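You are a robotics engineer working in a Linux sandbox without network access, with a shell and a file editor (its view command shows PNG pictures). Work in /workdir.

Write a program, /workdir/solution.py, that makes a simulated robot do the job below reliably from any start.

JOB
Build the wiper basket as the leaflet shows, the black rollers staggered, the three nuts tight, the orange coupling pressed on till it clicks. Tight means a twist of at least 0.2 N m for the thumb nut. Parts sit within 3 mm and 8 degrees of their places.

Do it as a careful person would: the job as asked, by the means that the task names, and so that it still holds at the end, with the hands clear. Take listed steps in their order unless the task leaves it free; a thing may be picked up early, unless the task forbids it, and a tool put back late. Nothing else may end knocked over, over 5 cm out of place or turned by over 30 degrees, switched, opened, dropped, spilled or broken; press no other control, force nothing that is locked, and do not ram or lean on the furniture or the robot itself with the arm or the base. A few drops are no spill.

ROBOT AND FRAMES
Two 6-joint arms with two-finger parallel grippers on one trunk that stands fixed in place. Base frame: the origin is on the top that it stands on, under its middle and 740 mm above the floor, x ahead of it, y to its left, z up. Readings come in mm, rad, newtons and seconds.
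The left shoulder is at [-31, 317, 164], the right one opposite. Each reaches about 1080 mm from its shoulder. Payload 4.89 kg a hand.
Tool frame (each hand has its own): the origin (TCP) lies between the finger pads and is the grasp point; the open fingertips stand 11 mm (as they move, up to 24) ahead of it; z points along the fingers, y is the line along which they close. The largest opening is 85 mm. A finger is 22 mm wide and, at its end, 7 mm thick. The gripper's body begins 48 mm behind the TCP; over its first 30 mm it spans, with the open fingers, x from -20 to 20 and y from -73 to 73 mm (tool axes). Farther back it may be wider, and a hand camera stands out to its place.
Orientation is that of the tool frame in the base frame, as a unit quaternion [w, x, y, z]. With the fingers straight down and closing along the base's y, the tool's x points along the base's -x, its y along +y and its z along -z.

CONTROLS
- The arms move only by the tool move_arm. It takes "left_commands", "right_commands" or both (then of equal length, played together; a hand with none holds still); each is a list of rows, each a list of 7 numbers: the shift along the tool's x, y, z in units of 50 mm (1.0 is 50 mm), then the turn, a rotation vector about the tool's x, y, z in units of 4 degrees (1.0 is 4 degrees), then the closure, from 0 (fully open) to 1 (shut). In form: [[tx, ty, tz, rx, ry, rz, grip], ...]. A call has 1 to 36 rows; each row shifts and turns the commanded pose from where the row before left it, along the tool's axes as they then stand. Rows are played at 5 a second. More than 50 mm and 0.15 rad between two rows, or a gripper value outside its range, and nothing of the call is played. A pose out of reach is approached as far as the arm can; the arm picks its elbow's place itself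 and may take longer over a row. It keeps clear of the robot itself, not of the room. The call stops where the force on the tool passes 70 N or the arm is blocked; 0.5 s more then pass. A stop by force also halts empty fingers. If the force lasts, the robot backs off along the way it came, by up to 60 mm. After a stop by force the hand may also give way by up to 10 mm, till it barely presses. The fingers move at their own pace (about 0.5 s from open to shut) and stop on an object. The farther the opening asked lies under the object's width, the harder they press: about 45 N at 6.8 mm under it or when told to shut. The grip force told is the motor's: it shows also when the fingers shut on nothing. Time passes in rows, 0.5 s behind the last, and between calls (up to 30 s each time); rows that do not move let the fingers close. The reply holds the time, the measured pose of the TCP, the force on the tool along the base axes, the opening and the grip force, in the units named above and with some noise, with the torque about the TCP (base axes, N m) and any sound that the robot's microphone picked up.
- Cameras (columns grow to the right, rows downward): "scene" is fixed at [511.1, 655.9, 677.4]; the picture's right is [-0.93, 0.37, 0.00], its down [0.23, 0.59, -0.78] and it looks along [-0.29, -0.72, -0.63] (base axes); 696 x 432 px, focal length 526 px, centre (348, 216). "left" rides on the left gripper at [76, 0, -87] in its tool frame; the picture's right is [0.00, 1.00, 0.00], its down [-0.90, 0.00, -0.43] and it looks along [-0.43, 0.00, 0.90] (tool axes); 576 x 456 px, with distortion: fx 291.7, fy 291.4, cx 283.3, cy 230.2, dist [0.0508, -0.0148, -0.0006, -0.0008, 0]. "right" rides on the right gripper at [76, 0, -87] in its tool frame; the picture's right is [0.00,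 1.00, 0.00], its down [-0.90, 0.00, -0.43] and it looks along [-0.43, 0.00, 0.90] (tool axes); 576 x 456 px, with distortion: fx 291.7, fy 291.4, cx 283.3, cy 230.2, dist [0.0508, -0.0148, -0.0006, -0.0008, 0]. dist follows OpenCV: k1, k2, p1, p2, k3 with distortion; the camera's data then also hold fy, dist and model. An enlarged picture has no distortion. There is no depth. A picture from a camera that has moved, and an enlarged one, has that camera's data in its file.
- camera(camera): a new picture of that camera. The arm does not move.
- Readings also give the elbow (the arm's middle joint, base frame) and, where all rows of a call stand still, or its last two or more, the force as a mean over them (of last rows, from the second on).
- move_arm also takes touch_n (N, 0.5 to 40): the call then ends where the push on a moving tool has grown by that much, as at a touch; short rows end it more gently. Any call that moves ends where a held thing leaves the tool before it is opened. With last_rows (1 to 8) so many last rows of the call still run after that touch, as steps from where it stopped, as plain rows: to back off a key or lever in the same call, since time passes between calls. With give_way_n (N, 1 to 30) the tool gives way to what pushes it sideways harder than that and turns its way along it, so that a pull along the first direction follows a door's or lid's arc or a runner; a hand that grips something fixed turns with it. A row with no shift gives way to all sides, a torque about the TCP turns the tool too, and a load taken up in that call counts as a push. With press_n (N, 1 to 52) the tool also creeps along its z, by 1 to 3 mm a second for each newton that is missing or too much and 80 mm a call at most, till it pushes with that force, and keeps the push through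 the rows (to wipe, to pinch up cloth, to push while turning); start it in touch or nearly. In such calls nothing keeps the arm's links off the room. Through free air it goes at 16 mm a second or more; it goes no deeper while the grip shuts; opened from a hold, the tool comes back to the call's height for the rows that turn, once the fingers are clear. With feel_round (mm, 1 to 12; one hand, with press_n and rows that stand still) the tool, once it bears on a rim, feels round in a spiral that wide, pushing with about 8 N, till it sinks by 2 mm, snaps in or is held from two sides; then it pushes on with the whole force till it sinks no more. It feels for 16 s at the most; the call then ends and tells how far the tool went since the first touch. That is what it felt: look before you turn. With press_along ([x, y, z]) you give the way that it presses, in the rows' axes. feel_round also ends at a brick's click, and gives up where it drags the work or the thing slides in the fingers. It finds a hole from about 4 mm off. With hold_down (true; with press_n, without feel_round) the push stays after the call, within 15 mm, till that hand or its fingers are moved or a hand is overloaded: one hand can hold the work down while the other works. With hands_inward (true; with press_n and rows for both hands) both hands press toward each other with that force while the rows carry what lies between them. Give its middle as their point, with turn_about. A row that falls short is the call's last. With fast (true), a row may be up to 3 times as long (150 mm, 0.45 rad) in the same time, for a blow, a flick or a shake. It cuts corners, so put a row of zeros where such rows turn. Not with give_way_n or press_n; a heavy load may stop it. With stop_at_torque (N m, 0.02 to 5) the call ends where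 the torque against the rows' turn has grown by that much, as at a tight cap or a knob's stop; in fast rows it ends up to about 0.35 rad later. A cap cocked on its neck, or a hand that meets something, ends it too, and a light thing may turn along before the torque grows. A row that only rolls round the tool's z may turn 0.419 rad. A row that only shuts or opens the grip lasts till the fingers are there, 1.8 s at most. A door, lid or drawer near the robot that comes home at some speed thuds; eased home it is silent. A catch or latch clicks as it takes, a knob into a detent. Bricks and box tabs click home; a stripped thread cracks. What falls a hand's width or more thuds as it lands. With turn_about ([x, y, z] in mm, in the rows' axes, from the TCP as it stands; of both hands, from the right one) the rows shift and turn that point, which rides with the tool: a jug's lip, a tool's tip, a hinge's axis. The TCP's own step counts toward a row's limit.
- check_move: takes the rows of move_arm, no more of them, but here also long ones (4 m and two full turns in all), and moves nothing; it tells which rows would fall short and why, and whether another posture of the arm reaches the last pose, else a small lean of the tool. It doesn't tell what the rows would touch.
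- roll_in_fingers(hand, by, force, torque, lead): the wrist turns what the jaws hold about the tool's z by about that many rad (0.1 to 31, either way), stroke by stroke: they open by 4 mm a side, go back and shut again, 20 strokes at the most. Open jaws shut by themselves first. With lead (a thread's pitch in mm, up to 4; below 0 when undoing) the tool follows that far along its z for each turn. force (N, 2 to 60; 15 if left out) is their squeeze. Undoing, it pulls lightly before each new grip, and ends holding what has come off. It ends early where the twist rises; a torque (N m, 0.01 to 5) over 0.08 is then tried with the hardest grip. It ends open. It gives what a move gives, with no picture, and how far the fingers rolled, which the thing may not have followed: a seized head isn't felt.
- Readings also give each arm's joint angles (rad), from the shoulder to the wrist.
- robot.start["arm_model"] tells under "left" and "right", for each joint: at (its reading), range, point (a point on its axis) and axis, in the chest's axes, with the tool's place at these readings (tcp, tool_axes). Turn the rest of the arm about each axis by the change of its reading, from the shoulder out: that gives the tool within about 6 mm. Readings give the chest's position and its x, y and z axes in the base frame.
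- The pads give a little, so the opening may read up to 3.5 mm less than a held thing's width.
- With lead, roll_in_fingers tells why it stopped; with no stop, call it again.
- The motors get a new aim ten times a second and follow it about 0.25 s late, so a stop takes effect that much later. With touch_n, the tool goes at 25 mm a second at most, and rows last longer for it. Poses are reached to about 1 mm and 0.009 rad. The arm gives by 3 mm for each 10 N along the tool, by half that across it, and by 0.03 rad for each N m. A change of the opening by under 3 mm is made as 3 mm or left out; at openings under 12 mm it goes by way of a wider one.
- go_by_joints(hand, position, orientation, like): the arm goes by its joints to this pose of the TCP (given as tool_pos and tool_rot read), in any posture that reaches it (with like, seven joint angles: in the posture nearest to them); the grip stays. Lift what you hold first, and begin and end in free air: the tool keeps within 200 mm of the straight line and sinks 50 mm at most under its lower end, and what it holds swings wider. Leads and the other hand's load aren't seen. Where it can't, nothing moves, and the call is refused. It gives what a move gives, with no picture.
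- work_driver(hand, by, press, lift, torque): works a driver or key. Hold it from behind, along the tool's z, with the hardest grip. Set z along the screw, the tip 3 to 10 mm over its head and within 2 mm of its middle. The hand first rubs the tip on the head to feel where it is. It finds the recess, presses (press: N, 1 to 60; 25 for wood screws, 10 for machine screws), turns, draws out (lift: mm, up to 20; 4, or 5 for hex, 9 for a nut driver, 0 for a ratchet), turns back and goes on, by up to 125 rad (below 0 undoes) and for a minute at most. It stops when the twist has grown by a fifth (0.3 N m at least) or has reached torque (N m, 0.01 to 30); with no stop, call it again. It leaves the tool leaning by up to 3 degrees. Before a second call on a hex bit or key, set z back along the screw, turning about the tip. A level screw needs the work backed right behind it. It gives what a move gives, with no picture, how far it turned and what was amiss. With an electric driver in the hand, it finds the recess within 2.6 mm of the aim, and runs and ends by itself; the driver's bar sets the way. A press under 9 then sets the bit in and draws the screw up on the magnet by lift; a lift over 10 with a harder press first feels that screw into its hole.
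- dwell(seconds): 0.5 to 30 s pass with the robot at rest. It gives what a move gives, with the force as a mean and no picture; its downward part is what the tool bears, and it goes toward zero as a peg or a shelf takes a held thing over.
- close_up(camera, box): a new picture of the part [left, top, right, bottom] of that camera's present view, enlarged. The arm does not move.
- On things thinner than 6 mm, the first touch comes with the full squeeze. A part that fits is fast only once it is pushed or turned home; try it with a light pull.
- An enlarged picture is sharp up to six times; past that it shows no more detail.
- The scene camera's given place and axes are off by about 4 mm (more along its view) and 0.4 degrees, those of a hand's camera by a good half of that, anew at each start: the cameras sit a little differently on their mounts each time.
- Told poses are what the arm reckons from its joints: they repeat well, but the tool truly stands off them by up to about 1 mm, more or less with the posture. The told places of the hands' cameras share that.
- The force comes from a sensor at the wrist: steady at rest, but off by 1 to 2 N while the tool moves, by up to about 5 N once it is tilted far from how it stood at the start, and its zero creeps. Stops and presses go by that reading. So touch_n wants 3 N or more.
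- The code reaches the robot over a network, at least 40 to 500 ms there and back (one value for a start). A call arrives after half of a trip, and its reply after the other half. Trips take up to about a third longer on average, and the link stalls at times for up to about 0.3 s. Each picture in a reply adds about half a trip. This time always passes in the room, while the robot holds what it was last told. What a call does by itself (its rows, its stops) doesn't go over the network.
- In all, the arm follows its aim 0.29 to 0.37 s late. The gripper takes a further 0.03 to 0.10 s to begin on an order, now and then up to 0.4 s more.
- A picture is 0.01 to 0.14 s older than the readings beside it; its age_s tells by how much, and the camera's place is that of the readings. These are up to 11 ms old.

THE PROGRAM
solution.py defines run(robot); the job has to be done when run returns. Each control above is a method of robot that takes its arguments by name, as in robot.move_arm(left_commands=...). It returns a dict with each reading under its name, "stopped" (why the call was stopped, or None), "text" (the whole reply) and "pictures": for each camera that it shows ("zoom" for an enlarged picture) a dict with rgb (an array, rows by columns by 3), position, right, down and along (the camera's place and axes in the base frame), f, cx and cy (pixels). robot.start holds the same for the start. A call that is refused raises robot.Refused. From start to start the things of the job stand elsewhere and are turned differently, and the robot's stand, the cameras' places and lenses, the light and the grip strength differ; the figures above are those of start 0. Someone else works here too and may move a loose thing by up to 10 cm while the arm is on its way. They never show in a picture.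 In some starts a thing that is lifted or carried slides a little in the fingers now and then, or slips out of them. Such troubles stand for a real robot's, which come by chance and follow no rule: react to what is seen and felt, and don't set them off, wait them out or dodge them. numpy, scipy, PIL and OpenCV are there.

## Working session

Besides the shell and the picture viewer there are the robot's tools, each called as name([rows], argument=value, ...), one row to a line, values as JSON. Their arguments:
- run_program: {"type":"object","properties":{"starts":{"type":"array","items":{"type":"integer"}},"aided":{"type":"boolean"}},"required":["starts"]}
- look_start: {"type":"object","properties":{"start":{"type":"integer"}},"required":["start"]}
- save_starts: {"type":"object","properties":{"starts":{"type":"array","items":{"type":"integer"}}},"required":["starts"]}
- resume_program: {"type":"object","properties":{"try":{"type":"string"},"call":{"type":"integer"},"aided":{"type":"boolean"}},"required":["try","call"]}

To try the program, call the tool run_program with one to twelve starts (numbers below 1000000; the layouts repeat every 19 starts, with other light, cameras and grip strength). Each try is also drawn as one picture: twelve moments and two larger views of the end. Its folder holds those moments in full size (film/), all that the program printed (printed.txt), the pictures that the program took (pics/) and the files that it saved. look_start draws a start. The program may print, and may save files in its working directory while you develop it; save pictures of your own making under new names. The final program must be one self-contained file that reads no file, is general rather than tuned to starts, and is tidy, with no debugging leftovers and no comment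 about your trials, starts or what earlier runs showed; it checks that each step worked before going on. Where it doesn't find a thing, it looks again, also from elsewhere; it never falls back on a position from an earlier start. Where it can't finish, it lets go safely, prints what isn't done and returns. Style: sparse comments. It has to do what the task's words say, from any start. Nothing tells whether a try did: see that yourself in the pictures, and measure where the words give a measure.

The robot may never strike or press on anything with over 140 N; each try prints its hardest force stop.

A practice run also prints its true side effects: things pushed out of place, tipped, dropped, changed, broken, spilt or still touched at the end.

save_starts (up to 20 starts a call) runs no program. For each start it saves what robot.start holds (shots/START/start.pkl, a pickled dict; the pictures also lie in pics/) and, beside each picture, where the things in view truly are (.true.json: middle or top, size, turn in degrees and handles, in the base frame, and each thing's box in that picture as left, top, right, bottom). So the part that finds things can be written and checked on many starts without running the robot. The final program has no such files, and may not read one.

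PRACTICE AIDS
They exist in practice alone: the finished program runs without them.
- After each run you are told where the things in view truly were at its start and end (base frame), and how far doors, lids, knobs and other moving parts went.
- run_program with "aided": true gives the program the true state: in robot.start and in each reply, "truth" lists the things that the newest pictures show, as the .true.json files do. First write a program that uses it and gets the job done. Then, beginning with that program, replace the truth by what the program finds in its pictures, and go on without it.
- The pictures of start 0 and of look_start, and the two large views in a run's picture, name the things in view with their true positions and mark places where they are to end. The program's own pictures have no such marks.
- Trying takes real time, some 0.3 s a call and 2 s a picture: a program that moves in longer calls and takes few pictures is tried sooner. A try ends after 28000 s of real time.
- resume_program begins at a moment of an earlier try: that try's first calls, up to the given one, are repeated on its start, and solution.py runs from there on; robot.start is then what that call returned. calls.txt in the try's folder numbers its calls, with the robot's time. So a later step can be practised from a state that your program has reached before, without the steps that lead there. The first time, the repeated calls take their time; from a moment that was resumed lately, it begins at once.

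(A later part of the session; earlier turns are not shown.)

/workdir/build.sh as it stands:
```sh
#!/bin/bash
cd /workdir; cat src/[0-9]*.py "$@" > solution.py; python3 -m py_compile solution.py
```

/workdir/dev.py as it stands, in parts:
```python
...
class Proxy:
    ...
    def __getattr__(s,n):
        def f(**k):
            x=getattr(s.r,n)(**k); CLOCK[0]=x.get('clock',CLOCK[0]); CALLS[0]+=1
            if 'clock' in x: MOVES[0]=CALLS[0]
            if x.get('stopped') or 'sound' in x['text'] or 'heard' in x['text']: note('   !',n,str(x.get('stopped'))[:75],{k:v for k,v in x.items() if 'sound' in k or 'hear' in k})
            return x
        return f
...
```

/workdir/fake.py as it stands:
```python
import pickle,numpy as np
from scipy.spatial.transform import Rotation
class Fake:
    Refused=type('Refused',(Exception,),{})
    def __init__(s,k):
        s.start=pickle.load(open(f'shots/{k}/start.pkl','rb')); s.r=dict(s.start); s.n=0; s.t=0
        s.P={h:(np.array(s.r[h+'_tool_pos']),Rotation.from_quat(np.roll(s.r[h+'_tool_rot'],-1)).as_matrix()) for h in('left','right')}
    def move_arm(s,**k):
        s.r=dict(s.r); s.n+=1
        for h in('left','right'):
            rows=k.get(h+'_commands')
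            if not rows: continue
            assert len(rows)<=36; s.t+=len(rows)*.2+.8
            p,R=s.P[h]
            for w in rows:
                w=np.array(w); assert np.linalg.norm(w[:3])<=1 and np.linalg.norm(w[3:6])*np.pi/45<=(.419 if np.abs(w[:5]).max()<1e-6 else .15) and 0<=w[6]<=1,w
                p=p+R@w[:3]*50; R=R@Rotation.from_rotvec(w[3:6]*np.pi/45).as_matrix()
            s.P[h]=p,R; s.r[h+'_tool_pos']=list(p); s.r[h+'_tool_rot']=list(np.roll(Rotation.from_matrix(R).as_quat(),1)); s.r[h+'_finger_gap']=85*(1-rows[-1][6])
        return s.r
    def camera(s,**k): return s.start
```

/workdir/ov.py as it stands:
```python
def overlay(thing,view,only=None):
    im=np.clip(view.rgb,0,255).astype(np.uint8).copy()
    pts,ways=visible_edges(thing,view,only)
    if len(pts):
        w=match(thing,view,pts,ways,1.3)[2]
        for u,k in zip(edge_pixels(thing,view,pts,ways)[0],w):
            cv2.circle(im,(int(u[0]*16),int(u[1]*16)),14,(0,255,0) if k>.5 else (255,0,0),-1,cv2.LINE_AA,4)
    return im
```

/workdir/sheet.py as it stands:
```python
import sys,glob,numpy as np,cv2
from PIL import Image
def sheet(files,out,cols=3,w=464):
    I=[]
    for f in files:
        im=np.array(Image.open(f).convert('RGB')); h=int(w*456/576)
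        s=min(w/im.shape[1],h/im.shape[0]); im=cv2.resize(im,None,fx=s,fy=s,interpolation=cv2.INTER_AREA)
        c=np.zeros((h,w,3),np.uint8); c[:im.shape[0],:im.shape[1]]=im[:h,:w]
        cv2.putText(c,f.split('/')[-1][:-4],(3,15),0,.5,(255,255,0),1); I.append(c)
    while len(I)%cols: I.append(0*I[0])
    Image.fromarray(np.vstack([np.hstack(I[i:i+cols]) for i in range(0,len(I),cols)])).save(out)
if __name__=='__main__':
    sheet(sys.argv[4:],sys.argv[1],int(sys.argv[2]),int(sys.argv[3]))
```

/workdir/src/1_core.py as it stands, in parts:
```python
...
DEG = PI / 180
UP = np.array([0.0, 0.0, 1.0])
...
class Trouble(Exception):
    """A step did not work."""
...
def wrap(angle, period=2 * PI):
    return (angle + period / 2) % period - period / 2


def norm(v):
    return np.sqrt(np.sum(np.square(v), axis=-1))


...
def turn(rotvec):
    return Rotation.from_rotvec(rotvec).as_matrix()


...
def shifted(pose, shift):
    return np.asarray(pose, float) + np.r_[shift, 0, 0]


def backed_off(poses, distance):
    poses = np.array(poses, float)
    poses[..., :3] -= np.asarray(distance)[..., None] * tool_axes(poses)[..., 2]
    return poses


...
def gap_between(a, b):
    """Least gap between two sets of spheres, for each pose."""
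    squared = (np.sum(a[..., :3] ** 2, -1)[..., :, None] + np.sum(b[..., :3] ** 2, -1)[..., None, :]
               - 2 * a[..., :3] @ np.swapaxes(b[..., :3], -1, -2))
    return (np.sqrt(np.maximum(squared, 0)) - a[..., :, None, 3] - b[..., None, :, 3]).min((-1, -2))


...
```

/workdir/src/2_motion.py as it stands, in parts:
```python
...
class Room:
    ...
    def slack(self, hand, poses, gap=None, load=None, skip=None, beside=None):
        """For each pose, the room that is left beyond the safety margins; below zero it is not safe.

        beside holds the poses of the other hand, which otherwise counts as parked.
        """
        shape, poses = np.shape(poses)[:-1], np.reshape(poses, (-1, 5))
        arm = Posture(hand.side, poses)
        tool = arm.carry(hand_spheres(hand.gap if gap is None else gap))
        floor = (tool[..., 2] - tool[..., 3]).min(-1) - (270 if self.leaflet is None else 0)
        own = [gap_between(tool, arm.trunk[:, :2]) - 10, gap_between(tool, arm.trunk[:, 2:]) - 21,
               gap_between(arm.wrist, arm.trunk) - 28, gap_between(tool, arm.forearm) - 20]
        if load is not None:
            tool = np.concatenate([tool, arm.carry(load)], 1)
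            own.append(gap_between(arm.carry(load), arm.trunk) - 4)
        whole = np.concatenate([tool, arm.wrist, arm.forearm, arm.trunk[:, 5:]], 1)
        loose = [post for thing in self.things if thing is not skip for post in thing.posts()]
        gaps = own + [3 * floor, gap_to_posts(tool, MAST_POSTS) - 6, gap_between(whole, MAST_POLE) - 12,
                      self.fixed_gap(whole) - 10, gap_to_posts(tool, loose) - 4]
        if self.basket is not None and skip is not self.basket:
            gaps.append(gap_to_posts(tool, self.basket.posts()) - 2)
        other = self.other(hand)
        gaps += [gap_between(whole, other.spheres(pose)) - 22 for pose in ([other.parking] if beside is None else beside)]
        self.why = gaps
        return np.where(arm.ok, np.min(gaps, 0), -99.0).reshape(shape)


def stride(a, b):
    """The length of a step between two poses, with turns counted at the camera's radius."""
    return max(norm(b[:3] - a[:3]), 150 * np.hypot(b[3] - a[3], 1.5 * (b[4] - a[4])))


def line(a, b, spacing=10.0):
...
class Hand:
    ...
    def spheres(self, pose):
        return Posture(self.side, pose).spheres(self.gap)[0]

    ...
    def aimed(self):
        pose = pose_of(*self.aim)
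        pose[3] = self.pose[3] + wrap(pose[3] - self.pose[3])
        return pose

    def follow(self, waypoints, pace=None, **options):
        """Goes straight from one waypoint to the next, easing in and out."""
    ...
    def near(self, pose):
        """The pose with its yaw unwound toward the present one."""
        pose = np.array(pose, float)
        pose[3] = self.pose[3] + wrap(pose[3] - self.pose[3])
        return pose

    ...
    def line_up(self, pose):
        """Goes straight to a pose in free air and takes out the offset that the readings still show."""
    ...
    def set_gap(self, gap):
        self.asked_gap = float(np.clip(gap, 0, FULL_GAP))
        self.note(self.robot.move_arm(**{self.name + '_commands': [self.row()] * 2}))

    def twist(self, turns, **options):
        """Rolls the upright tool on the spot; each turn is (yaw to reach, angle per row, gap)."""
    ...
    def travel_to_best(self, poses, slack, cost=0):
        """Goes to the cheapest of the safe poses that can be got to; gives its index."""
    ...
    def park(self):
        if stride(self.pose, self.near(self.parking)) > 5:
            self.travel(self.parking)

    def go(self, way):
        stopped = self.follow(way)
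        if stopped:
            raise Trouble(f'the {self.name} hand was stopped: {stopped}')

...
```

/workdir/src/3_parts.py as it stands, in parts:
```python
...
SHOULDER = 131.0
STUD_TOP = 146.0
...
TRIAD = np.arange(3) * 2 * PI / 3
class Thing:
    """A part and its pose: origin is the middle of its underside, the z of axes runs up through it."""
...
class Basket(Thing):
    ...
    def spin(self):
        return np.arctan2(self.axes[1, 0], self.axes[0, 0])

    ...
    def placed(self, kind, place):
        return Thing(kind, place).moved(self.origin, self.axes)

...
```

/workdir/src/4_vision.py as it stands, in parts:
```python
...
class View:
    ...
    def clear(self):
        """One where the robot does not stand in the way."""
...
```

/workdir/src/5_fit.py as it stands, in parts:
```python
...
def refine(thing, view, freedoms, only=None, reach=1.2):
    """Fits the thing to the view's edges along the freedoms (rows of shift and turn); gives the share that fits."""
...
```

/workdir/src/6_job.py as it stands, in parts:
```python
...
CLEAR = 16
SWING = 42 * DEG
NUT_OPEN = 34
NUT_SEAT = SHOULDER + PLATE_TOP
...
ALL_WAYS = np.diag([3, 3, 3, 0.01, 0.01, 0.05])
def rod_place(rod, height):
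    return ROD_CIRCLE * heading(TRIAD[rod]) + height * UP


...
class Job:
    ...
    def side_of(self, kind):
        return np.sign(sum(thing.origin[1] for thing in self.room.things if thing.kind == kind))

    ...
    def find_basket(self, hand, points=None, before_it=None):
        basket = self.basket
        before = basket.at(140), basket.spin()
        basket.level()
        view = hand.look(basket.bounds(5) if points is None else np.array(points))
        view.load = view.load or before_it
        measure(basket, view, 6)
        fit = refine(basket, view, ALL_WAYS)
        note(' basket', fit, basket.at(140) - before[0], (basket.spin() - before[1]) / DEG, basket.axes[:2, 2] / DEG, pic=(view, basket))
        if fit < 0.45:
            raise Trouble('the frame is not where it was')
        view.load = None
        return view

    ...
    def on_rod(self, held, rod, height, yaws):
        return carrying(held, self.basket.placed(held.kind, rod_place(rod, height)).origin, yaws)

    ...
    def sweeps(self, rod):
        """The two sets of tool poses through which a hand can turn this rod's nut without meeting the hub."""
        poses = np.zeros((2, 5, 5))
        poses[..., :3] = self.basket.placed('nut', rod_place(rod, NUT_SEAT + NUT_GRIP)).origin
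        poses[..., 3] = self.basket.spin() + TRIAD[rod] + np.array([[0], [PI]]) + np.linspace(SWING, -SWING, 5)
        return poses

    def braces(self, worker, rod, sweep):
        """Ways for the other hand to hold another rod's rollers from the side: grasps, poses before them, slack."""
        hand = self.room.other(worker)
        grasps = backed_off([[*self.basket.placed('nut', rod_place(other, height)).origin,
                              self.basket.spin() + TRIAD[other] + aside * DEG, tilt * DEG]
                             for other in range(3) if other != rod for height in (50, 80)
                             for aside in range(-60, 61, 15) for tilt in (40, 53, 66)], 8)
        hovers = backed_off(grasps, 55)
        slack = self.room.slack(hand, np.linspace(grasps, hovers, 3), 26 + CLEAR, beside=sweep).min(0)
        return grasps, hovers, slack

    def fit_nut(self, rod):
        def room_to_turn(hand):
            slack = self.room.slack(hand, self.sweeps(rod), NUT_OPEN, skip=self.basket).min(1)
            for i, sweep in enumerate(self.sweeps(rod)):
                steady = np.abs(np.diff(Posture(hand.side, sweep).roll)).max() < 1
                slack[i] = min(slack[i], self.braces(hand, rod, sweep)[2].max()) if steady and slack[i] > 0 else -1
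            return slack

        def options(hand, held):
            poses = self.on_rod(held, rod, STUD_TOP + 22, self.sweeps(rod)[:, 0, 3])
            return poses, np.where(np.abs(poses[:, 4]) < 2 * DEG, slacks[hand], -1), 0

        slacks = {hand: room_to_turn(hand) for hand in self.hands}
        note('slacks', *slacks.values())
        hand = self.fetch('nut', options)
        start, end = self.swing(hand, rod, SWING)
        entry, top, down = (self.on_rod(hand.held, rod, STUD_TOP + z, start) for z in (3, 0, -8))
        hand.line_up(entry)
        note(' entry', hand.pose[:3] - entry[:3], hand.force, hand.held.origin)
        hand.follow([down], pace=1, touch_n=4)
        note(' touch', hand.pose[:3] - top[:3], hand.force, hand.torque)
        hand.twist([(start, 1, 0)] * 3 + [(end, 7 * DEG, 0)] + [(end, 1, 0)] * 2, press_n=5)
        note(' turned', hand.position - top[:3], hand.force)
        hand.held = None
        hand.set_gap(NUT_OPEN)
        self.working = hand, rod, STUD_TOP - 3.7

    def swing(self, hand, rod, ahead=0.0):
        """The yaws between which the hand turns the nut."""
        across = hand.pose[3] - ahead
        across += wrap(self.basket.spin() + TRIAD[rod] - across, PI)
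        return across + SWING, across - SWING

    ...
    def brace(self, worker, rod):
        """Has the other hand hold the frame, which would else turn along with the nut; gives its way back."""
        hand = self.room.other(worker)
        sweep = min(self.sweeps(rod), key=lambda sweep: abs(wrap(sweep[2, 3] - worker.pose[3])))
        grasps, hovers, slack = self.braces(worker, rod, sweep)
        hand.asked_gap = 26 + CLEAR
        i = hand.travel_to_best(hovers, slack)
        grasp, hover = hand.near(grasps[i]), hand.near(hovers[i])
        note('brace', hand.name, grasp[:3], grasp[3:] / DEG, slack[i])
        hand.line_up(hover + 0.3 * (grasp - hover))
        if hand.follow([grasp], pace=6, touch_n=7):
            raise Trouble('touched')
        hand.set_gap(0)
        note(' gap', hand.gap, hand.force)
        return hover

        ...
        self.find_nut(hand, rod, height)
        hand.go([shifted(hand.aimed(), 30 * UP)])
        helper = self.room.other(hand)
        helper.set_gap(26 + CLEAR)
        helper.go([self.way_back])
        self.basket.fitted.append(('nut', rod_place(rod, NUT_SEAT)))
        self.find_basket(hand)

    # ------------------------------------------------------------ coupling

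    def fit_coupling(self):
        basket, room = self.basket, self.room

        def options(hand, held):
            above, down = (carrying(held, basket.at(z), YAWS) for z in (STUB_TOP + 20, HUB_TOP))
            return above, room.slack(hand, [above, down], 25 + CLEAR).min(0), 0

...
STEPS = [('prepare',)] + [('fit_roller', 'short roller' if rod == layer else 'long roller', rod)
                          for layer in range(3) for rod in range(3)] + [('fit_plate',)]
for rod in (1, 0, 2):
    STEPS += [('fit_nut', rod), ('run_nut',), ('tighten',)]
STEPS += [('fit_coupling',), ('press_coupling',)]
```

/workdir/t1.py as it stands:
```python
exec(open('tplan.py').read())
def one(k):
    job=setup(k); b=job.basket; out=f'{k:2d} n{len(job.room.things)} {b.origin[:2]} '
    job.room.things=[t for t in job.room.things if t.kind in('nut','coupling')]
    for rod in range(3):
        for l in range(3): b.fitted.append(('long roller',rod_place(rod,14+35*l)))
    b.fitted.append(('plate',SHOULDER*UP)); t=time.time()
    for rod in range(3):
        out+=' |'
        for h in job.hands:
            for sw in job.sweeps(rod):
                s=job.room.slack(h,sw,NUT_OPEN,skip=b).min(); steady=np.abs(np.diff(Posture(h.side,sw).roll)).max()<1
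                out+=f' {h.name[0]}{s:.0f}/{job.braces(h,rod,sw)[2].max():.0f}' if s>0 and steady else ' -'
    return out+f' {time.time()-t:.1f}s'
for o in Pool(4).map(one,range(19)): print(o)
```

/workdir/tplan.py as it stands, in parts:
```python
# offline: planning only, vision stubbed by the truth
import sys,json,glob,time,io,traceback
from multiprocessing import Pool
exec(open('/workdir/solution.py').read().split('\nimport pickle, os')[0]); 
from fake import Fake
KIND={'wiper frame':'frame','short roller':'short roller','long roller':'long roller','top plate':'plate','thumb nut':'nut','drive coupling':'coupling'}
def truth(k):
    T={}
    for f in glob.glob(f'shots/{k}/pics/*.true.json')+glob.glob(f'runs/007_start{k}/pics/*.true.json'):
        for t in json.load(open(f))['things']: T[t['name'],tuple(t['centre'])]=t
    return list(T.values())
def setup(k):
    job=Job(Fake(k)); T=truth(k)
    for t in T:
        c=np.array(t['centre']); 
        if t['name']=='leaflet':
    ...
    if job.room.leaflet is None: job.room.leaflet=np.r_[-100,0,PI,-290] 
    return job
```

```bash
cd /workdir && python3 - <<'E'
s=open('src/2_motion.py').read()
a=s.index("        other = self.other(hand)\n        gaps +="); b=s.index("def stride")
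s=s[:a]+'''        self.why = gaps
        slack, other = np.where(arm.ok, np.min(gaps, 0), -99.0), self.other(hand)
        for pose in [other.parking] if beside is None else beside:
            fair = slack > -20
            slack[fair] = np.minimum(slack[fair], gap_between(whole[fair], other.spheres(pose)) - 10)
        return slack.reshape(shape)


'''+s[b:]
open('src/2_motion.py','w').write(s)
s=open('src/6_job.py').read()
s=s.replace("for aside in range(-60, 61, 15) for tilt in (40, 53, 66)], 8)","for aside in range(-70, 71, 14) for tilt in (42, 54, 66, 78)], 8)")
s=s.replace("for height in (50, 80)","for height in (55, 90)")
s=s.replace("i = hand.travel_to_best(hovers, slack)\n        grasp, hover = hand.near(grasps[i])","i = hand.travel_to_best(hovers, slack, 20 * grasps[:, 4])\n        grasp, hover = hand.near(grasps[i])")
open('src/6_job.py','w').write(s)
E
./build.sh; python3 t1.py
```

```text
 0 n14 [124. -42.]  | - l62/-5 r44/5 r44/5 | l34/5 - - r34/5 | l19/5 l30/5 r19/5 - 1.4s
 1 n14 [148.  20.]  | l12/5 l32/5 r12/5 r32/5 | - l62/5 r62/5 r62/5 | l62/5 l62/5 - r62/5 1.9s
 2 n12 [208.  20.]  | l62/5 - r62/5 r62/5 | - l62/0 r62/5 - | l62/5 l62/5 - r62/5 1.6s
 3 n12 [132.  94.]  | l40/5 l40/5 - r33/5 | l50/5 - - r12/5 | - l49/5 r49/5 - 1.4s
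 4 n14 [139.  19.]  | - l49/-5 r51/5 r51/5 | l49/5 - - r49/5 | l9/5 l30/5 r9/5 - 1.6s
 5 n12 [198.  41.]  | l62/5 l62/5 r62/5 r62/5 | - l62/1 r62/5 r62/5 | l62/5 l62/5 - r62/3 1.9s
 6 n14 [217.  -1.]  | l62/5 l62/5 r62/5 r62/5 | - l62/0 r62/5 r62/5 | l62/5 l62/5 - r62/1 1.8s
 7 n14 [131. -16.]  | l8/5 l27/5 r8/5 - | - l62/-5 r62/5 r62/5 | l37/5 - - r37/5 1.4s
 8 n13 [208.  19.]  | l62/5 l62/5 r62/5 r62/5 | - l62/1 r62/5 r62/5 | l62/5 l62/5 - r62/1 1.8s
 9 n13 [151.   7.]  | l14/5 l32/5 r14/5 r32/5 | - l62/5 r62/5 r62/5 | l62/5 l62/5 - r62/5 2.0s
10 n14 [164.  -7.]  | - l47/-5 r41/5 r41/5 | l49/5 - - r59/5 | l39/5 l44/5 r39/5 - 1.5s
11 n14 [112.  10.]  | l53/-3 l46/-3 r53/-3 r46/-3 | l21/5 - - r21/5 | - l16/5 r16/5 - 1.3s
12 n13 [194.  29.]  | l62/5 - r57/5 r62/5 | - l62/-4 r62/5 - | l62/5 l62/5 - r62/5 1.6s
13 n14 [127. -25.]  | - l58/-11 r47/5 r47/5 | l32/5 - - r32/5 | l26/5 l31/5 r26/5 - 1.5s
14 n13 [222.  41.]  | l62/5 - r62/5 r62/5 | - l62/-1 r62/5 - | l62/5 l62/5 - r62/5 1.5s
15 n11 [206. -10.]  | l62/5 l62/5 r62/5 - | - l62/3 r62/5 r62/5 | l62/5 l62/5 - r62/1 1.6s
16 n14 [142.  -9.]  | l12/5 - r12/5 r31/5 | - l48/5 r48/5 - | l62/5 l62/5 - r62/-5 1.0s
17 n13 [143.  37.]  | l11/5 l31/5 r11/5 - | - l62/-4 r62/5 r62/5 | l62/5 - - r62/3 0.6s
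18 n11 [144.  -2.]  | l10/5 l31/5 r10/5 r31/5 | - l62/5 r62/5 r62/5 | l60/5 l60/5 - r60/5 1.2s
```

```bash
cd /workdir && python3 - <<'E'
s=open('src/6_job.py').read()
s=s.replace('''    def fit_nut(self, rod):
        def room_to_turn(hand):''','''    def fit_nut(self):
        def room_to_turn(hand):''')
s=s.replace('''        slacks = {hand: room_to_turn(hand) for hand in self.hands}
        note('slacks', *slacks.values())
''','''        taken = [place for kind, place in self.basket.fitted if kind == 'nut']
        for rod in (rod for rod in range(3) if all(norm(place - rod_place(rod, NUT_SEAT)) > 1 for place in taken)):
            slacks = {hand: room_to_turn(hand) for hand in self.hands}
            if np.max(list(slacks.values())) > 1:
                break
        note('slacks', rod, *slacks.values())
''')
s=s.replace("STEPS += [('fit_nut', rod),","STEPS += [('fit_nut',),")
open('src/6_job.py','w').write(s)
E
./build.sh; cat > t3.py <<'E'
exec(open('tplan.py').read())
import types
LOG=[]
def note(*a,pic=None):
    if a[0] in('hover','aside','brace','slacks'): LOG.append(a)
measure=refine=search=lambda *a,**k:0.8
Hand.look=lambda s,p=None:types.SimpleNamespace(load=None)
_sg=Hand.set_gap
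def sg(s,g):
    _sg(s,g)
    if g==0: s.gap=26; Fake.stick[s.name]=26
Fake.stick={}
_note=Hand.note
def nt(s,r):
    _note(s,r)
    if s.gap<1: s.gap=26
Hand.note=nt
def one(k):
    LOG.clear(); job=setup(k); t=time.time(); err=''
    for h in sorted(job.hands,key=lambda h:-abs(h.pose[1])): h.park()
    for name,*a in STEPS[1:]:
        kind={'fit_roller':a and a[0],'fit_plate':'plate','fit_nut':'nut','fit_coupling':'coupling'}.get(name)
        if kind and not any(t.kind==kind for t in job.room.things): job.room.things.append(Thing(kind,[300,job.side_of(kind)*200 or 200,0]))
        try: getattr(job,name)(*a)
        except Exception as e: err=f'{name} {a} {e!r} '+traceback.format_exc()[-300:]*(not isinstance(e,Trouble)); break
    br=' '.join(f'{a[1][0]}{a[3][1]:.0f}/{a[4]:.0f}' for a in LOG if a[0]=='brace')
    return f"{k:2d} asides {sum(a[0]=='aside' for a in LOG)} rods {[a[1] for a in LOG if a[0]=='slacks']} {br} sim {job.robot.t:.0f} cpu {time.time()-t:.0f} {err}"
for o in Pool(2).imap(one,[int(a) for a in sys.argv[1:]] or range(19)): print(o,flush=True)
E
export OMP_NUM_THREADS=1; timeout 570 python3 t3.py
```

```text
 0 asides 0 rods [0, 1, 2] l54/5 r54/5 l54/5 sim 992 cpu 16 
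 1 asides 2 rods [0, 1, 2] l42/4 l42/4 l54/5 sim 989 cpu 10 
 2 asides 3 rods [0, 1, 2] l54/5 l42/4 l42/4 sim 1031 cpu 10 
 3 asides 1 rods [0, 1, 2] r54/5 r54/5 r54/5 sim 1005 cpu 14 
 4 asides 1 rods [0, 1, 2] l54/5 r54/5 r54/5 sim 999 cpu 12 
 5 asides 2 rods [0, 1, 2] l42/4 l54/5 r42/4 sim 985 cpu 9 
 6 asides 3 rods [0, 1, 2] l42/4 l54/5 l54/5 sim 1012 cpu 10 
 7 asides 3 rods [0, 1, 2] l54/5 l54/5 l54/5 sim 1016 cpu 9 
 8 asides 2 rods [0, 1, 2] l42/4 l54/5 l54/5 sim 991 cpu 9 
 9 asides 1 rods [0, 1, 2] l42/4 l42/4 l54/5 sim 956 cpu 8 
10 asides 0 rods [0, 1] r42/2 sim 469 cpu 8 fit_nut [] NoWay('the right hand has no clear way') 
11 asides 0 rods [1, 2, 0] r54/5 r54/5 sim 714 cpu 18 fit_nut [] NoWay('there is no free spot for the nut') 
12 asides 1 rods [0, 1, 2] l54/5 r42/0 r66/4 sim 974 cpu 10 
13 asides 1 rods [0, 1, 2] l54/5 r54/5 r54/5 sim 1017 cpu 13 
14 asides 1 rods [0, 1, 2] l54/5 l42/4 l42/4 sim 964 cpu 9 
15 asides 1 rods [0, 1, 2] l42/4 l42/4 l54/2 sim 998 cpu 9 
16 asides 2 rods [0, 1, 2] l54/5 l54/5 r54/5 sim 991 cpu 10 
17 asides 1 rods [0, 1, 2] l54/5 l54/5 r54/5 sim 961 cpu 10 
18 asides 0 rods [0, 1, 2] l42/4 r54/5 r42/4 sim 950 cpu 9 
```

```bash
cd /workdir && ./build.sh dev.py; echo runs/014_start2/ck_11.pkl > resume.txt
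```

```text
(no output)
```

resume_program(try="runs/014_start2", call=188)

```text
start 2: the program ran to its end; ended at 761 s after 111 calls; force stops 0; side effects: none; picture: runs/025_start2/film.png
truly, at the start (base frame, mm): wiper frame middle [208.0, 20.0, 73.0], turned -108.0 degrees; long roller middle [314.0, 300.0, 23.0], turned -93.0 degrees; long roller middle [295.0, 171.0, 23.0], turned -68.0 degrees; long roller middle [216.0, 171.0, 23.0], turned -79.0 degrees; short roller middle [39.0, 268.0, 13.0], turned -110.0 degrees; long roller middle [15.0, 161.0, 23.0], turned -102.0 degrees; long roller middle [152.0, 179.0, 23.0], turned -104.0 degrees; short roller middle [96.0, 53.0, 13.0], turned -85.0 degrees; top plate middle [212.0, -176.0, 20.0], turned -86.0 degrees; thumb nut middle [100.0, -44.0, 8.0], turned -106.0 degrees; thumb nut middle [125.0, -174.0, 8.0], turned -80.0 degrees; thumb nut middle [66.0, -288.0, 8.0], turned -125.0 degrees; drive coupling middle [237.0, -309.0, 16.0], turned -114.0 degrees; leaflet middle [452.0, 27.0, 133.0], turned -90.0 degrees
truly, at the end (base frame, mm): wiper frame middle [208.0, 19.0, 73.0], turned -111.0 degrees; short roller middle [214.0, -16.0, 72.0], turned -103.0 degrees; long roller middle [174.0, 32.0, 107.0], turned -95.0 degrees; long roller middle [174.0, 32.0, 62.0], turned -71.0 degrees; long roller middle [214.0, -16.0, 37.0], turned -73.0 degrees; long roller middle [214.0, -17.0, 107.0], turned -103.0 degrees; short roller middle [174.0, 32.0, 27.0], turned -100.0 degrees; top plate middle [208.0, 19.0, 151.0], turned -111.0 degrees; thumb nut middle [174.0, 32.0, 144.0], turned 106.0 degrees; thumb nut middle [214.0, -16.0, 150.0], turned 57.0 degrees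; thumb nut middle [66.0, -288.0, 8.0], turned -125.0 degrees; drive coupling middle [237.0, -309.0, 16.0], turned -114.0 degrees; leaflet middle [452.0, 27.0, 133.0], turned -90.0 degrees
1, in run_nut
    height = self.find_nut(hand, rod, height)
  File "solution.py", line 1356, in find_nut
    raise Trouble('the nut is not on its stud')
<run_path>.Trouble: the nut is not on its stud
```

```bash
cd /workdir && cut -c1-150 runs/025_start2/log.txt | grep -v "^[0-9]*  basket" | head -120
```

```text
0 === step 11 last move call 0
0 slacks 0 [5.0 -1.0] [4.9 4.9]
444 hover right nut [98.3 -44.3] [120.0 -22.0] 14.82
444  seen 0.83 [1.5 -0.2 0.0] #1
451  gap 26.80 [-0.6 -1.0 0.5] [1.2 0.3 0.5]
467 aside [320.0 80.0 0.0] -20.00
467  held 0.82 [-1.3 0.7 1.0] [3.5 0.0 1.5] #2
475    ! move_arm stopped in row 13 (right hand): the force on the tool changed by as much as {}
475  down [0.8 -0.3 -1.2] [-0.4 -1.2 -0.8]
488 hover left nut [320.8 79.7] [170.0 0.0] 9.55
488  seen 0.82 [2.4 0.8 0.0] #3
496  gap 26.40 [-0.5 0.6 1.1] [0.2 0.4 0.6]
503 ready [-156.2 0.4] 5.03
503  held 0.78 [-0.1 0.3 -0.3] [-0.2 -0.0 0.0] #4
508  entry [-0.4 0.1 -0.0] [-0.2 1.0 0.8] [0.1 0.3 28.9]
511    ! move_arm stopped in row 10 (left hand): the force on the tool changed by as much as  {}
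511  touch [-0.6 0.3 -4.2] [0.1 1.1 0.8] [-0.2 0.0 -0.0]
515  turned [-0.7 0.0 -4.5] [-3.7 1.4 4.1]
517 === step 12 last move call 29
517   nut 0.62 142.24 [0.6 1.4]
526 brace right [215.8 -19.5 62.1] [-78.6 42.0] 4.01
535  gap 25.60 [-1.1 -2.2 1.3]
535   nut 0.72 142.05 [0.7 1.3]
559   nut 0.70 140.78 [0.8 0.9]
585   nut 0.80 138.61 [-0.1 0.4]
611   nut 0.83 137.22 [-0.1 1.6]
615 === step 13 last move call 55
624  slow -83.93 2.00 [-12.0 -7.0 1.0] [-2.8 -3.2 0.6] 24.80
634  slow -84.03 0.00 [-18.0 -4.0 -3.0] [0.6 -3.1 0.4] 24.80
644  slow -84.28 2.00 [-9.0 -5.0 2.0] [-3.5 -3.3 0.1] 24.80
655  slow -84.34 -5.00 [-6.0 -8.0 1.0] [0.2 -3.8 0.0] 24.80
665  slow -83.93 0.00 [-32.0 -9.0 2.0] [-2.8 -2.4 -0.3] 24.80
673    ! move_arm stopped in row 9 (left hand): the torque grew by the amount asked; the comm {}
673  slow -29.29 4.00 [-14.0 -1.0 -19.0] [0.5 1.5 1.3] 24.80
675   nut 0.74 136.55 [-0.6 0.7]
684 === step 14 last move call 79
684 slacks 1 [-1.0 0.6] [5.0 -1.0]
695 hover right nut [123.0 -175.0] [-80.0 -12.0] 13.61
695  seen 0.84 [1.1 0.3 0.0] #13
703  gap 26.80 [0.7 -2.2 -0.8] [0.0 -0.2 -0.6]
710 aside [320.0 -40.0 0.0] 10.00
710  held 0.74 [-0.8 0.6 -0.2] [-0.2 0.0 -0.0] #14
717    ! move_arm stopped in row 10 (right hand): the force on the tool changed by as much as {}
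717  down [-0.0 -0.9 0.0] [0.1 -1.9 -0.6]
729 hover right nut [320.0 -40.9] [-170.0 0.0] 10.26
729  seen 0.81 [0.7 0.5 0.0] #15
737  gap 26.80 [-0.2 -1.9 -1.2] [-0.4 0.1 0.3]
745 ready [-39.6 -0.0] 4.97
745  held 0.77 [0.2 0.7 -0.1] [-0.4 -0.0 -0.0] #16
751  entry [-0.2 -0.5 0.4] [0.4 -1.8 -1.9] [-0.3 0.7 28.8]
754    ! move_arm stopped in row 10 (right hand): the force on the tool changed by as much as {}
754  touch [-0.2 -0.2 -3.8] [0.0 -2.3 -0.4] [0.3 0.1 0.0]
759  turned [-0.6 -0.4 -4.0] [-4.1 -4.0 4.7]
761 === step 15 last move call 110
761   nut 0.28 143.31 [0.1 -1.2]
761 FAILED Traceback (most recent call last):
  File "solution.py", line 1513, in run
    getattr(job,name)(*a)
    ~~~~~~~~~~~~~~~~~^^^^
  File "solution.py", line 1381, in run_nut
    height = self.find_nut(hand, rod, height)
  File "solution.py", line 1356, in find_nut
    raise Trouble('the nut is not on its stud')
<run_path>.Trouble: the nut is not on its stud
```

```bash
cd /workdir && grep "  basket" runs/025_start2/log.txt | cut -c1-100; cd runs/025_start2; ls ov_*jpg | tail -3; python3 ../../sheet.py /workdir/tmp.png 3 560 ov_006.jpg ov_011.jpg $(ls ov_*jpg | tail -1)
```

```text
503  basket 0.80 [0.5 1.5 0.7] -0.16 [-0.1 0.0] #5
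517  basket 0.69 [-0.1 0.9 -0.2] -0.39 [0.2 0.2] #6
535  basket 0.70 [0.1 0.1 0.1] 0.40 [0.1 0.2] #7
559  basket 0.71 [-0.3 0.5 -0.2] -1.18 [0.1 0.3] #8
585  basket 0.70 [0.2 -0.4 0.4] -0.25 [0.1 0.0] #9
611  basket 0.75 [-0.2 -0.1 -0.0] -0.16 [-0.2 0.0] #10
675  basket 0.68 [-0.2 -0.9 -0.6] -1.80 [-0.4 -0.3] #11
684  basket 0.83 [0.0 0.0 0.4] 0.19 [-0.2 -0.2] #12
745  basket 0.83 [0.3 -1.6 -0.6] 0.57 [-0.1 -0.1] #17
761  basket 0.74 [-0.3 -1.3 0.2] 0.71 [-0.1 -0.7] #18
ov_016.jpg
ov_017.jpg
ov_018.jpg
```

View /workdir/tmp.png

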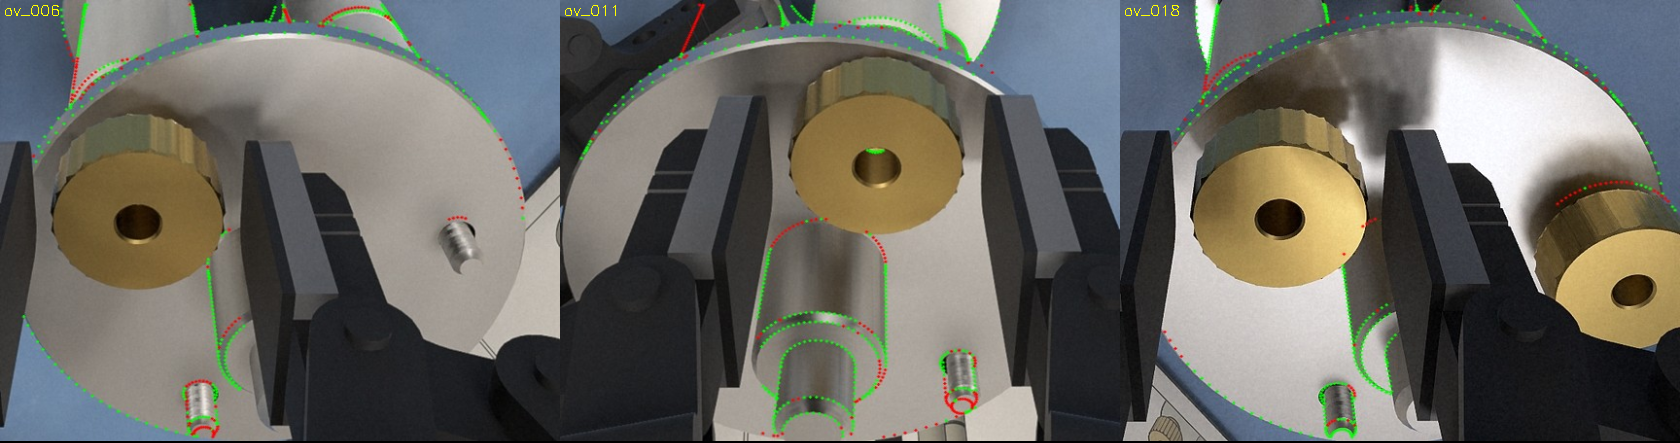

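```bash
cd /workdir && cat > exp.py <<'E'

def tighten(self):
    hand,rod,height=self.working; start,end=self.swing(hand,rod); z0=hand.position
    def truth():
        r=self.robot.close_up(camera='scene',box=[0,0,696,432]); T=r['truth']
        n=max((t for t in T if 'nut' in t['name']),key=lambda t:t['centre'][2]); f=[t for t in T if 'plate' in t['name']][0]
        return f"nut {n['yaw']-f['yaw']} plate {f['yaw']}"
    def show(t,tr=True): note(t,(hand.pose[3]-start)/DEG,hand.gap,hand.force,hand.torque[2]*100,truth() if tr else '')
    def regrip(): hand.twist([(hand.aimed()[3],1,NUT_OPEN),(start, 0.4, NUT_OPEN), (start, 1, NUT_OPEN), (start, 1, 0), (start, 1, 0)])
    for _ in range(10):
        regrip()
        stopped=hand.twist([(end, 0.4, 0), (end, 1, 0)], stop_at_torque=0.15); show('fast')
        if stopped: note(hand.reply['text'][:900]); break
    regrip(); show('regrip')
    for j in range(1,22):
        y=start-j*4*DEG
        hand.twist([(y,2*DEG,0)]+[(y,1,0)]*2); show('turn',j%2==0)
        if hand.torque[2]>.3: break
    regrip(); show('regrip')
    stopped=hand.twist([(end, 2*DEG, 0)][:1] if 0 else [(start-60*DEG,2*DEG,0)], stop_at_torque=0.36); show('slow')
    hand.set_gap(34); show('open'); regrip(); show('regrip')
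    for j in range(1,22):
        y=start-j*2*DEG
        hand.twist([(y,1*DEG,0)]+[(y,1,0)]*2); show('turn',j%2==0)
        if hand.torque[2]>.45: break
    hand.set_gap(34); show('open')
Job.tighten=tighten
STEPS=STEPS[:14]
E
./build.sh dev.py exp.py; echo runs/025_start2/ck_13.pkl > resume.txt
```

```text
(no output)
```

resume_program(try="runs/025_start2", call=243, aided=true)

```text
start 2: the program ran to its end; ended at 731 s after 74 calls; force stops 0; side effects: wb roller00 is still touched; wb roller10 is still touched; picture: runs/026_start2/film.png
truly, at the start (base frame, mm): wiper frame middle [208.0, 20.0, 73.0], turned -108.0 degrees; long roller middle [314.0, 300.0, 23.0], turned -93.0 degrees; long roller middle [295.0, 171.0, 23.0], turned -68.0 degrees; long roller middle [216.0, 171.0, 23.0], turned -79.0 degrees; short roller middle [39.0, 268.0, 13.0], turned -110.0 degrees; long roller middle [15.0, 161.0, 23.0], turned -102.0 degrees; long roller middle [152.0, 179.0, 23.0], turned -104.0 degrees; short roller middle [96.0, 53.0, 13.0], turned -85.0 degrees; top plate middle [212.0, -176.0, 20.0], turned -86.0 degrees; thumb nut middle [100.0, -44.0, 8.0], turned -106.0 degrees; thumb nut middle [125.0, -174.0, 8.0], turned -80.0 degrees; thumb nut middle [66.0, -288.0, 8.0], turned -125.0 degrees; drive coupling middle [237.0, -309.0, 16.0], turned -114.0 degrees; leaflet middle [452.0, 27.0, 133.0], turned -90.0 degrees
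truly, at the end (base frame, mm): wiper frame middle [213.0, 18.0, 73.0], turned -118.0 degrees; short roller middle [215.0, -18.0, 72.0], turned -103.0 degrees; long roller middle [181.0, 35.0, 107.0], turned -103.0 degrees; long roller middle [181.0, 35.0, 62.0], turned -79.0 degrees; long roller middle [215.0, -18.0, 37.0], turned -74.0 degrees; long roller middle [214.0, -18.0, 107.0], turned -103.0 degrees; long roller middle [244.0, 36.0, 82.0], turned -115.0 degrees; long roller middle [244.0, 37.0, 37.0], turned -117.0 degrees; short roller middle [181.0, 35.0, 27.0], turned -108.0 degrees; top plate middle [213.0, 17.0, 151.0], turned -118.0 degrees; thumb nut middle [181.0, 35.0, 144.0], turned 80.0 degrees; thumb nut middle [125.0, -174.0, 8.0], turned -80.0 degrees; thumb nut middle [66.0, -288.0, 8.0], turned -125.0 degrees; leaflet middle [452.0, 27.0, 133.0], turned -90.0 degrees
```

```bash
cd /workdir && cut -c1-700 runs/026_start2/log.txt
```

```text
0 === step 13 last move call 0
620 fast -84.18 24.80 [-3.8 0.2 0.6] 0.00 nut 251.0 plate -110.0
626 fast -84.28 24.80 [-0.9 -3.2 0.5] 2.00 nut 160.0 plate -110.0
632 fast -84.28 25.20 [-1.6 -2.7 0.2] 2.00 nut 71.0 plate -110.0
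637 fast -84.28 24.80 [-2.8 -1.8 0.2] 0.00 nut -20.0 plate -110.0
643 fast -84.18 24.80 [-4.4 -0.2 0.5] 3.00 nut 251.0 plate -110.0
648    ! move_arm stopped in row 3 (left hand): the torque grew by the amount asked; the comm {}
648 fast -24.12 24.80 [0.7 -0.7 0.1] -23.00 nut 221.0 plate -109.0
648 clock: 648.0
left_tool_pos: [174.7, 32.7, 167.5]
left_tool_rot: [0.005, 0.017, 1.0, 0.002]
left_contact_force: [0.7, -0.7, 0.1]
left_wrist_torque: [-0.2, 0.03, -0.23]
left_finger_gap: 24.8
left_gripper_force: 40.8
left_joint angles: [0.951, -0.166, 0.0, 2.196, 2.032, 1.58, 0.918]
left_elbow: [14.0, 473.0, 583.1]
right_tool_pos: [216.0, -19.3, 62.2]
right_tool_rot: [-0.226, 0.722, -0.594, -0.275]
right_contact_force: [1.6, 0.5, 0.6]
right_wrist_torque: [0.16, -0.09, -0.11]
right_finger_gap: 25.2
right_gripper_force: 40.6
right_joint angles: [0.461, 0.096, 0.0, 2.686, 3.011, 0.873, -1.22]
right_elbow: [93.0, -396.0, 587.0]
left joints allow a turn about the tool's z of: [4.014, -2.094]
chest position: [-0.1, -0.1, 164.1]
chest axes: [[1.0, 0.0, 0.0], [0.0, 1.0, 0.0], [0.0, 0.0, 1.0]]
stopped in row 3 (left hand): the torque grew by the amount asked; the commanded pose is now the measured o
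651 regrip -358.16 26.80 [-0.6 1.2 0.8] -2.00 nut 221.0 plate -109.0
654 turn -363.65 26.80 [-0.2 1.7 0.7] 18.00 
656 turn -368.04 26.80 [-0.1 1.2 0.5] 13.00 nut 218.0 plate -111.0
658 turn -372.08 26.80 [-0.8 0.8 0.4] 8.00 
660 turn -376.33 26.40 [-0.0 1.4 0.3] 4.00 nut 218.0 plate -111.0
662 turn -379.88 26.00 [-0.1 0.4 0.8] -3.00 
664 turn -24.47 25.60 [-0.4 0.8 0.4] -14.00 nut 218.0 plate -111.0
666 turn -27.22 24.80 [-0.5 0.6 -0.1] 13.00 
668 turn -32.05 25.20 [2.8 1.8 0.1] 26.00 nut 216.0 plate -112.0
670 turn -35.73 25.20 [3.1 1.2 0.2] 33.00 
673 regrip -360.61 26.40 [-0.4 1.1 0.8] 8.00 nut 212.0 plate -112.0
679    ! move_arm stopped in row 22 (left hand): the torque grew by the amount asked; the com {}
679 slow -41.63 25.20 [-0.4 1.8 0.6] -9.00 nut 209.0 plate -115.0
681 open -41.40 34.10 [-0.7 1.6 0.4] -2.00 nut 209.0 plate -115.0
684 regrip -359.69 25.60 [0.1 -1.1 0.4] 14.00 nut 210.0 plate -116.0
687 turn -361.56 25.60 [3.6 2.0 0.8] 25.00 
689 turn -363.87 25.60 [3.6 2.1 0.3] 39.00 nut 207.0 plate -118.0
691 turn -365.74 25.60 [5.4 1.7 0.4] 41.00 
693 turn -368.17 25.60 [5.5 5.3 0.8] 41.00 nut 205.0 plate -119.0
695 turn -369.89 25.60 [4.7 1.5 0.3] 44.00 
697 turn -372.08 26.00 [4.3 5.2 0.8] 40.00 nut 203.0 plate -119.0
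699 turn -373.80 26.00 [4.4 5.4 0.4] 37.00 
701 turn -376.21 26.00 [1.8 4.8 1.1] 38.00 nut 201.0 plate -119.0
703 turn -377.70 26.40 [3.8 4.5 0.4] 33.00 
705 turn -380.23 26.40 [1.6 4.7 0.8] 32.00 nut 200.0 plate -119.0
708 turn -381.72 26.40 [1.6 4.6 0.8] 32.00 
709 turn -24.47 26.80 [1.9 5.6 0.6] 32.00 nut 200.0 plate -120.0
712 turn -26.07 26.80 [1.6 8.2 1.4] 30.00 
713 turn -27.67 26.80 [1.8 8.0 1.4] 32.00 nut 199.0 plate -120.0
716 turn -30.20 26.80 [1.2 8.1 1.2] 32.00 
718 turn -31.93 26.80 [0.2 7.9 1.9] 27.00 nut 199.0 plate -120.0
720 turn -33.99 26.80 [-0.6 8.0 1.7] 28.00 
722 turn -36.43 26.80 [0.3 8.7 1.9] 26.00 nut 198.0 plate -120.0
724 turn -37.80 26.80 [-0.8 8.8 2.1] 24.00 
726 turn -40.37 26.80 [-1.1 7.5 1.7] 14.00 nut 198.0 plate -119.0
728 turn -41.52 26.40 [-2.3 8.6 1.7] 12.00 
730 open -41.52 34.50 [-1.0 1.6 0.1] -1.00 nut 198.0 plate -118.0
```

```bash
cd /workdir
python3 - <<'E'
s=open('src/6_job.py').read()
a=s.index("        start, end = self.swing(hand, rod, SWING)"); b=s.index("    # ------------------------------------------------------------ coupling")
s=s[:a]+'''        sweep = min(self.sweeps(rod), key=lambda sweep: abs(wrap(sweep[0, 3] - hand.pose[3])))
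        start, end = sweep[[0, -1], 3]
        entry, top, down = (hand.near(self.on_rod(hand.held, rod, STUD_TOP + z, start)) for z in (3, 0, -8))
        hand.line_up(entry)
        note(' entry', hand.pose[:3] - entry[:3], hand.force, hand.held.origin)
        hand.follow([down], pace=1, touch_n=4)
        note(' touch', hand.pose[:3] - top[:3], hand.force, hand.torque)
        hand.twist([(start, 1, 0)] * 3 + [(end, 7 * DEG, 0)] + [(end, 1, 0)] * 2, press_n=5)
        note(' turned', hand.position - top[:3], hand.force)
        hand.held = None
        hand.set_gap(NUT_OPEN)
        hand.line_up(sweep[-1])
        self.working = hand, rod, sweep

    def brace(self, worker, rod, sweep):
        """Has the other hand hold the frame, which would else turn along with the nut; gives its way back."""
        hand = self.room.other(worker)
        grasps, hovers, slack = self.braces(worker, rod, sweep)
        hand.asked_gap = 26 + CLEAR
        i = hand.travel_to_best(hovers, slack, 20 * grasps[:, 4])
        grasp, hover = hand.near(grasps[i]), hand.near(hovers[i])
        note('brace', hand.name, grasp[:3], grasp[3:] / DEG, slack[i])
        hand.line_up(hover + 0.3 * (grasp - hover))
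        if hand.follow([grasp], pace=6, touch_n=7):
            raise Trouble('touched')
        hand.set_gap(0)
        note(' gap', hand.gap, hand.force)
        return hover

    def run_nut(self):
        hand, rod, sweep = self.working
        self.way_back = self.brace(hand, rod, sweep)
        start, end = sweep[[0, -1], 3]
        regrip = [(start, 0.4, NUT_OPEN), (start, 1, NUT_OPEN), (start, 1, 0)]
        for i, (count, step) in enumerate([(3, 0.4)] * 5 + [(2, 0.2)] * 16):
            stroke = regrip + [(end, step, 0), (end, 1, 0), (end, 1, NUT_OPEN)]
            stopped = hand.twist(stroke * count, stop_at_torque=0.15)
            note('  run', i, hand.position - sweep[0, :3], hand.force, hand.torque[2] * 100, hand.gap)
            if stopped:
                hand.set_gap(NUT_OPEN)
                break

    def tighten(self):
        hand, rod, sweep = self.working
        start, end = sweep[[0, -1], 3]
        for _ in range(4):
            hand.twist([(start, 0.4, NUT_OPEN), (start, 1, NUT_OPEN)])
            zero, twists = hand.torque[2], []
            hand.twist([(start, 1, 0)] * 2)
            for yaw in np.linspace(start, end, 22)[1:]:
                hand.twist([(yaw, 2 * DEG, 0)] + [(yaw, 1, 0)] * 2)
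                twists.append(hand.torque[2] - zero)
                if twists[-1] > 0.31:
                    break
            note(' twists', np.array(twists) * 100, hand.force, hand.gap)
            hand.set_gap(NUT_OPEN)
            if max(twists) > 0.26:
                break
        hand.go([shifted(hand.aimed(), 40 * UP)])
        helper = self.room.other(hand)
        helper.set_gap(26 + CLEAR)
        helper.go([self.way_back])
        self.basket.fitted.append(('nut', rod_place(rod, NUT_SEAT)))
        self.find_basket(hand)

'''+s[b:]
s=s.replace('''        measure(basket, view, 6)
        fit = refine(basket, view, ALL_WAYS)
''','''        measure(basket, view, 6)
        fit = refine(basket, view, ALL_WAYS)
        if fit < 0.6:
            basket.origin, basket.axes = before[0] * [1, 1, 0], turn(before[1] * UP)
            measure(basket, view, 12, spin=True)
            fit = refine(basket, view, ALL_WAYS)
''')
open('src/6_job.py','w').write(s)
s=open('dev.py').read()
s=s.replace("""            if x.get('stopped') or 'sound' in x['text'] or 'heard' in x['text']: note('   !',n,str(x.get('stopped'))[:75],{k:v for k,v in x.items() if 'sound' in k or 'hear' in k})
""","""            new={k:v for k,v in x.items() if k not in s.start and k not in('stopped','text','pictures','truth') and 'mean force' not in k and 'joints allow' not in k}
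            odd=[l for l in x['text'].split('\\n') if not l.startswith(('left','right','clock','chest','stopped in'))] if n=='move_arm' else []
            if x.get('stopped') or new and n=='move_arm' or odd: note('   !',n,str(x.get('stopped'))[:85],new or '',odd or '')
""")
open('dev.py','w').write(s)
E
./build.sh; cat > t4.py <<'E'
src=open('t3.py').read().split("for o in Pool")[0]; exec(src)
np.set_printoptions(precision=1,suppress=True,linewidth=200)
_r=Hand.route
def r(s,g):
    t=time.time(); w=_r(s,g)
    if w is None: print('  no route',s.name,s.aimed(),g,s.slack(s.aimed()),s.slack(g),'other',s.room.other(s).pose,f'{time.time()-t:.1f}s')
    return w
Hand.route=r
print(one(int(sys.argv[1]))); print(*LOG[-4:],sep='\n')
E
python3 t4.py 10 | cut -c1-220 | tail -12; python3 t4.py 11 | cut -c1-220 | tail -6
```

```text
  no route right [ 98.5 -48.6 136.8  -2.7   0.7] [ 300.  -440.   330.     3.1    0. ] 4.4705203917157235 39.31746475849394 other [197.8 -19.3 205.2   2.1   0. ] 1.2s
10 asides 0 rods [0, 1] r42/2 sim 623 cpu 8 fit_nut [] NoWay('the right hand has no clear way') 
('slacks', 0, array([-1. ,  1.6]), array([5., 5.]))
('hover', 'left', 'nut', array([262., 103.]), array([-180.,    0.]), np.float64(17.24065195808341))
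('brace', 'right', array([131.6, -32.5,  95.9]), array([-154.,   42.]), np.float64(1.6211454587989724))
('slacks', 1, array([ 5., -1.]), array([-1.,  5.]))
11 asides 0 rods [1, 2, 0] r54/5 r54/5 sim 1022 cpu 19 fit_nut [] NoWay('there is no free spot for the nut') 
('hover', 'left', 'nut', array([248., 190.]), array([80.,  0.]), np.float64(17.24065195808341))
('brace', 'right', array([151.7,   5.3,  59.7]), array([-55.,  54.]), np.float64(4.789832289463721))
('slacks', 0, array([-2.6, -2.6]), array([-1.1, -1.1]))
('hover', 'left', 'nut', array([203., 303.]), array([-60.,  22.]), np.float64(14.823994712555393))
```

```bash
cd /workdir && cat > t2.py <<'E'
exec(open('tplan.py').read())
WHY='t-foot t-trunk w-trunk t-fore floor mastposts pole fixed loose basket'.split()
for k in (11,):
    job=setup(k); b=job.basket
    job.room.things=[t for t in job.room.things if t.kind in('coupling')]
    for rod in range(3):
        for l in range(3): b.fitted.append(('long roller',rod_place(rod,14+35*l)))
    b.fitted.append(('plate',SHOULDER*UP)); rod=0
    for gap in (42,36):
     for w in job.hands:
      for sw in job.sweeps(rod)[:1]:
        h=job.room.other(w)
        P=[(other,z,a,t) for other in (1,2) for z in (35,50,65,80,100) for a in range(-90,91,5) for t in range(30,91,6)]
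        g=backed_off([[*b.placed('nut',rod_place(o,z)).origin,b.spin()+TRIAD[o]+a*DEG,t*DEG] for o,z,a,t in P],8)
        s=job.room.slack(h,np.linspace(g,backed_off(g,55),3),gap,beside=sw); why=np.array(job.room.why).reshape(-1,3,len(g)).min(1); s=s.min(0)
        print(gap,' worker',w.name,[(P[i],round(s[i]),WHY[why[:,i].argmin()],round(why[:,i].min())) for i in np.argsort(-s)[:5]])
E
python3 t2.py
```

```text
42  worker left [((2, 65, 70, 72), -2, 'basket', -2), ((2, 65, 70, 66), -3, 'basket', -3), ((2, 50, 70, 66), -3, 'floor', -3), ((2, 65, 70, 60), -4, 'basket', -4), ((2, 50, 70, 60), -4, 'basket', -4)]
42  worker right [((1, 100, -65, 78), 4, 'basket', 4), ((1, 100, -70, 78), -1, 'basket', -1), ((1, 80, -70, 78), -1, 'basket', -1), ((1, 65, -70, 72), -2, 'basket', -2), ((1, 80, -70, 72), -2, 'basket', -2)]
36  worker left [((2, 65, 70, 72), 0, 'basket', 0), ((2, 65, 70, 66), -1, 'basket', -1), ((2, 50, 70, 60), -2, 'basket', -2), ((2, 65, 70, 60), -2, 'basket', -2), ((2, 50, 70, 66), -3, 'floor', -3)]
36  worker right [((1, 100, -65, 78), 2, 'basket', 2), ((1, 100, -70, 78), 0, 'basket', 0), ((1, 80, -70, 78), 0, 'basket', 0), ((1, 65, -70, 72), 0, 'basket', 0), ((1, 80, -70, 72), 0, 'basket', 0)]
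```

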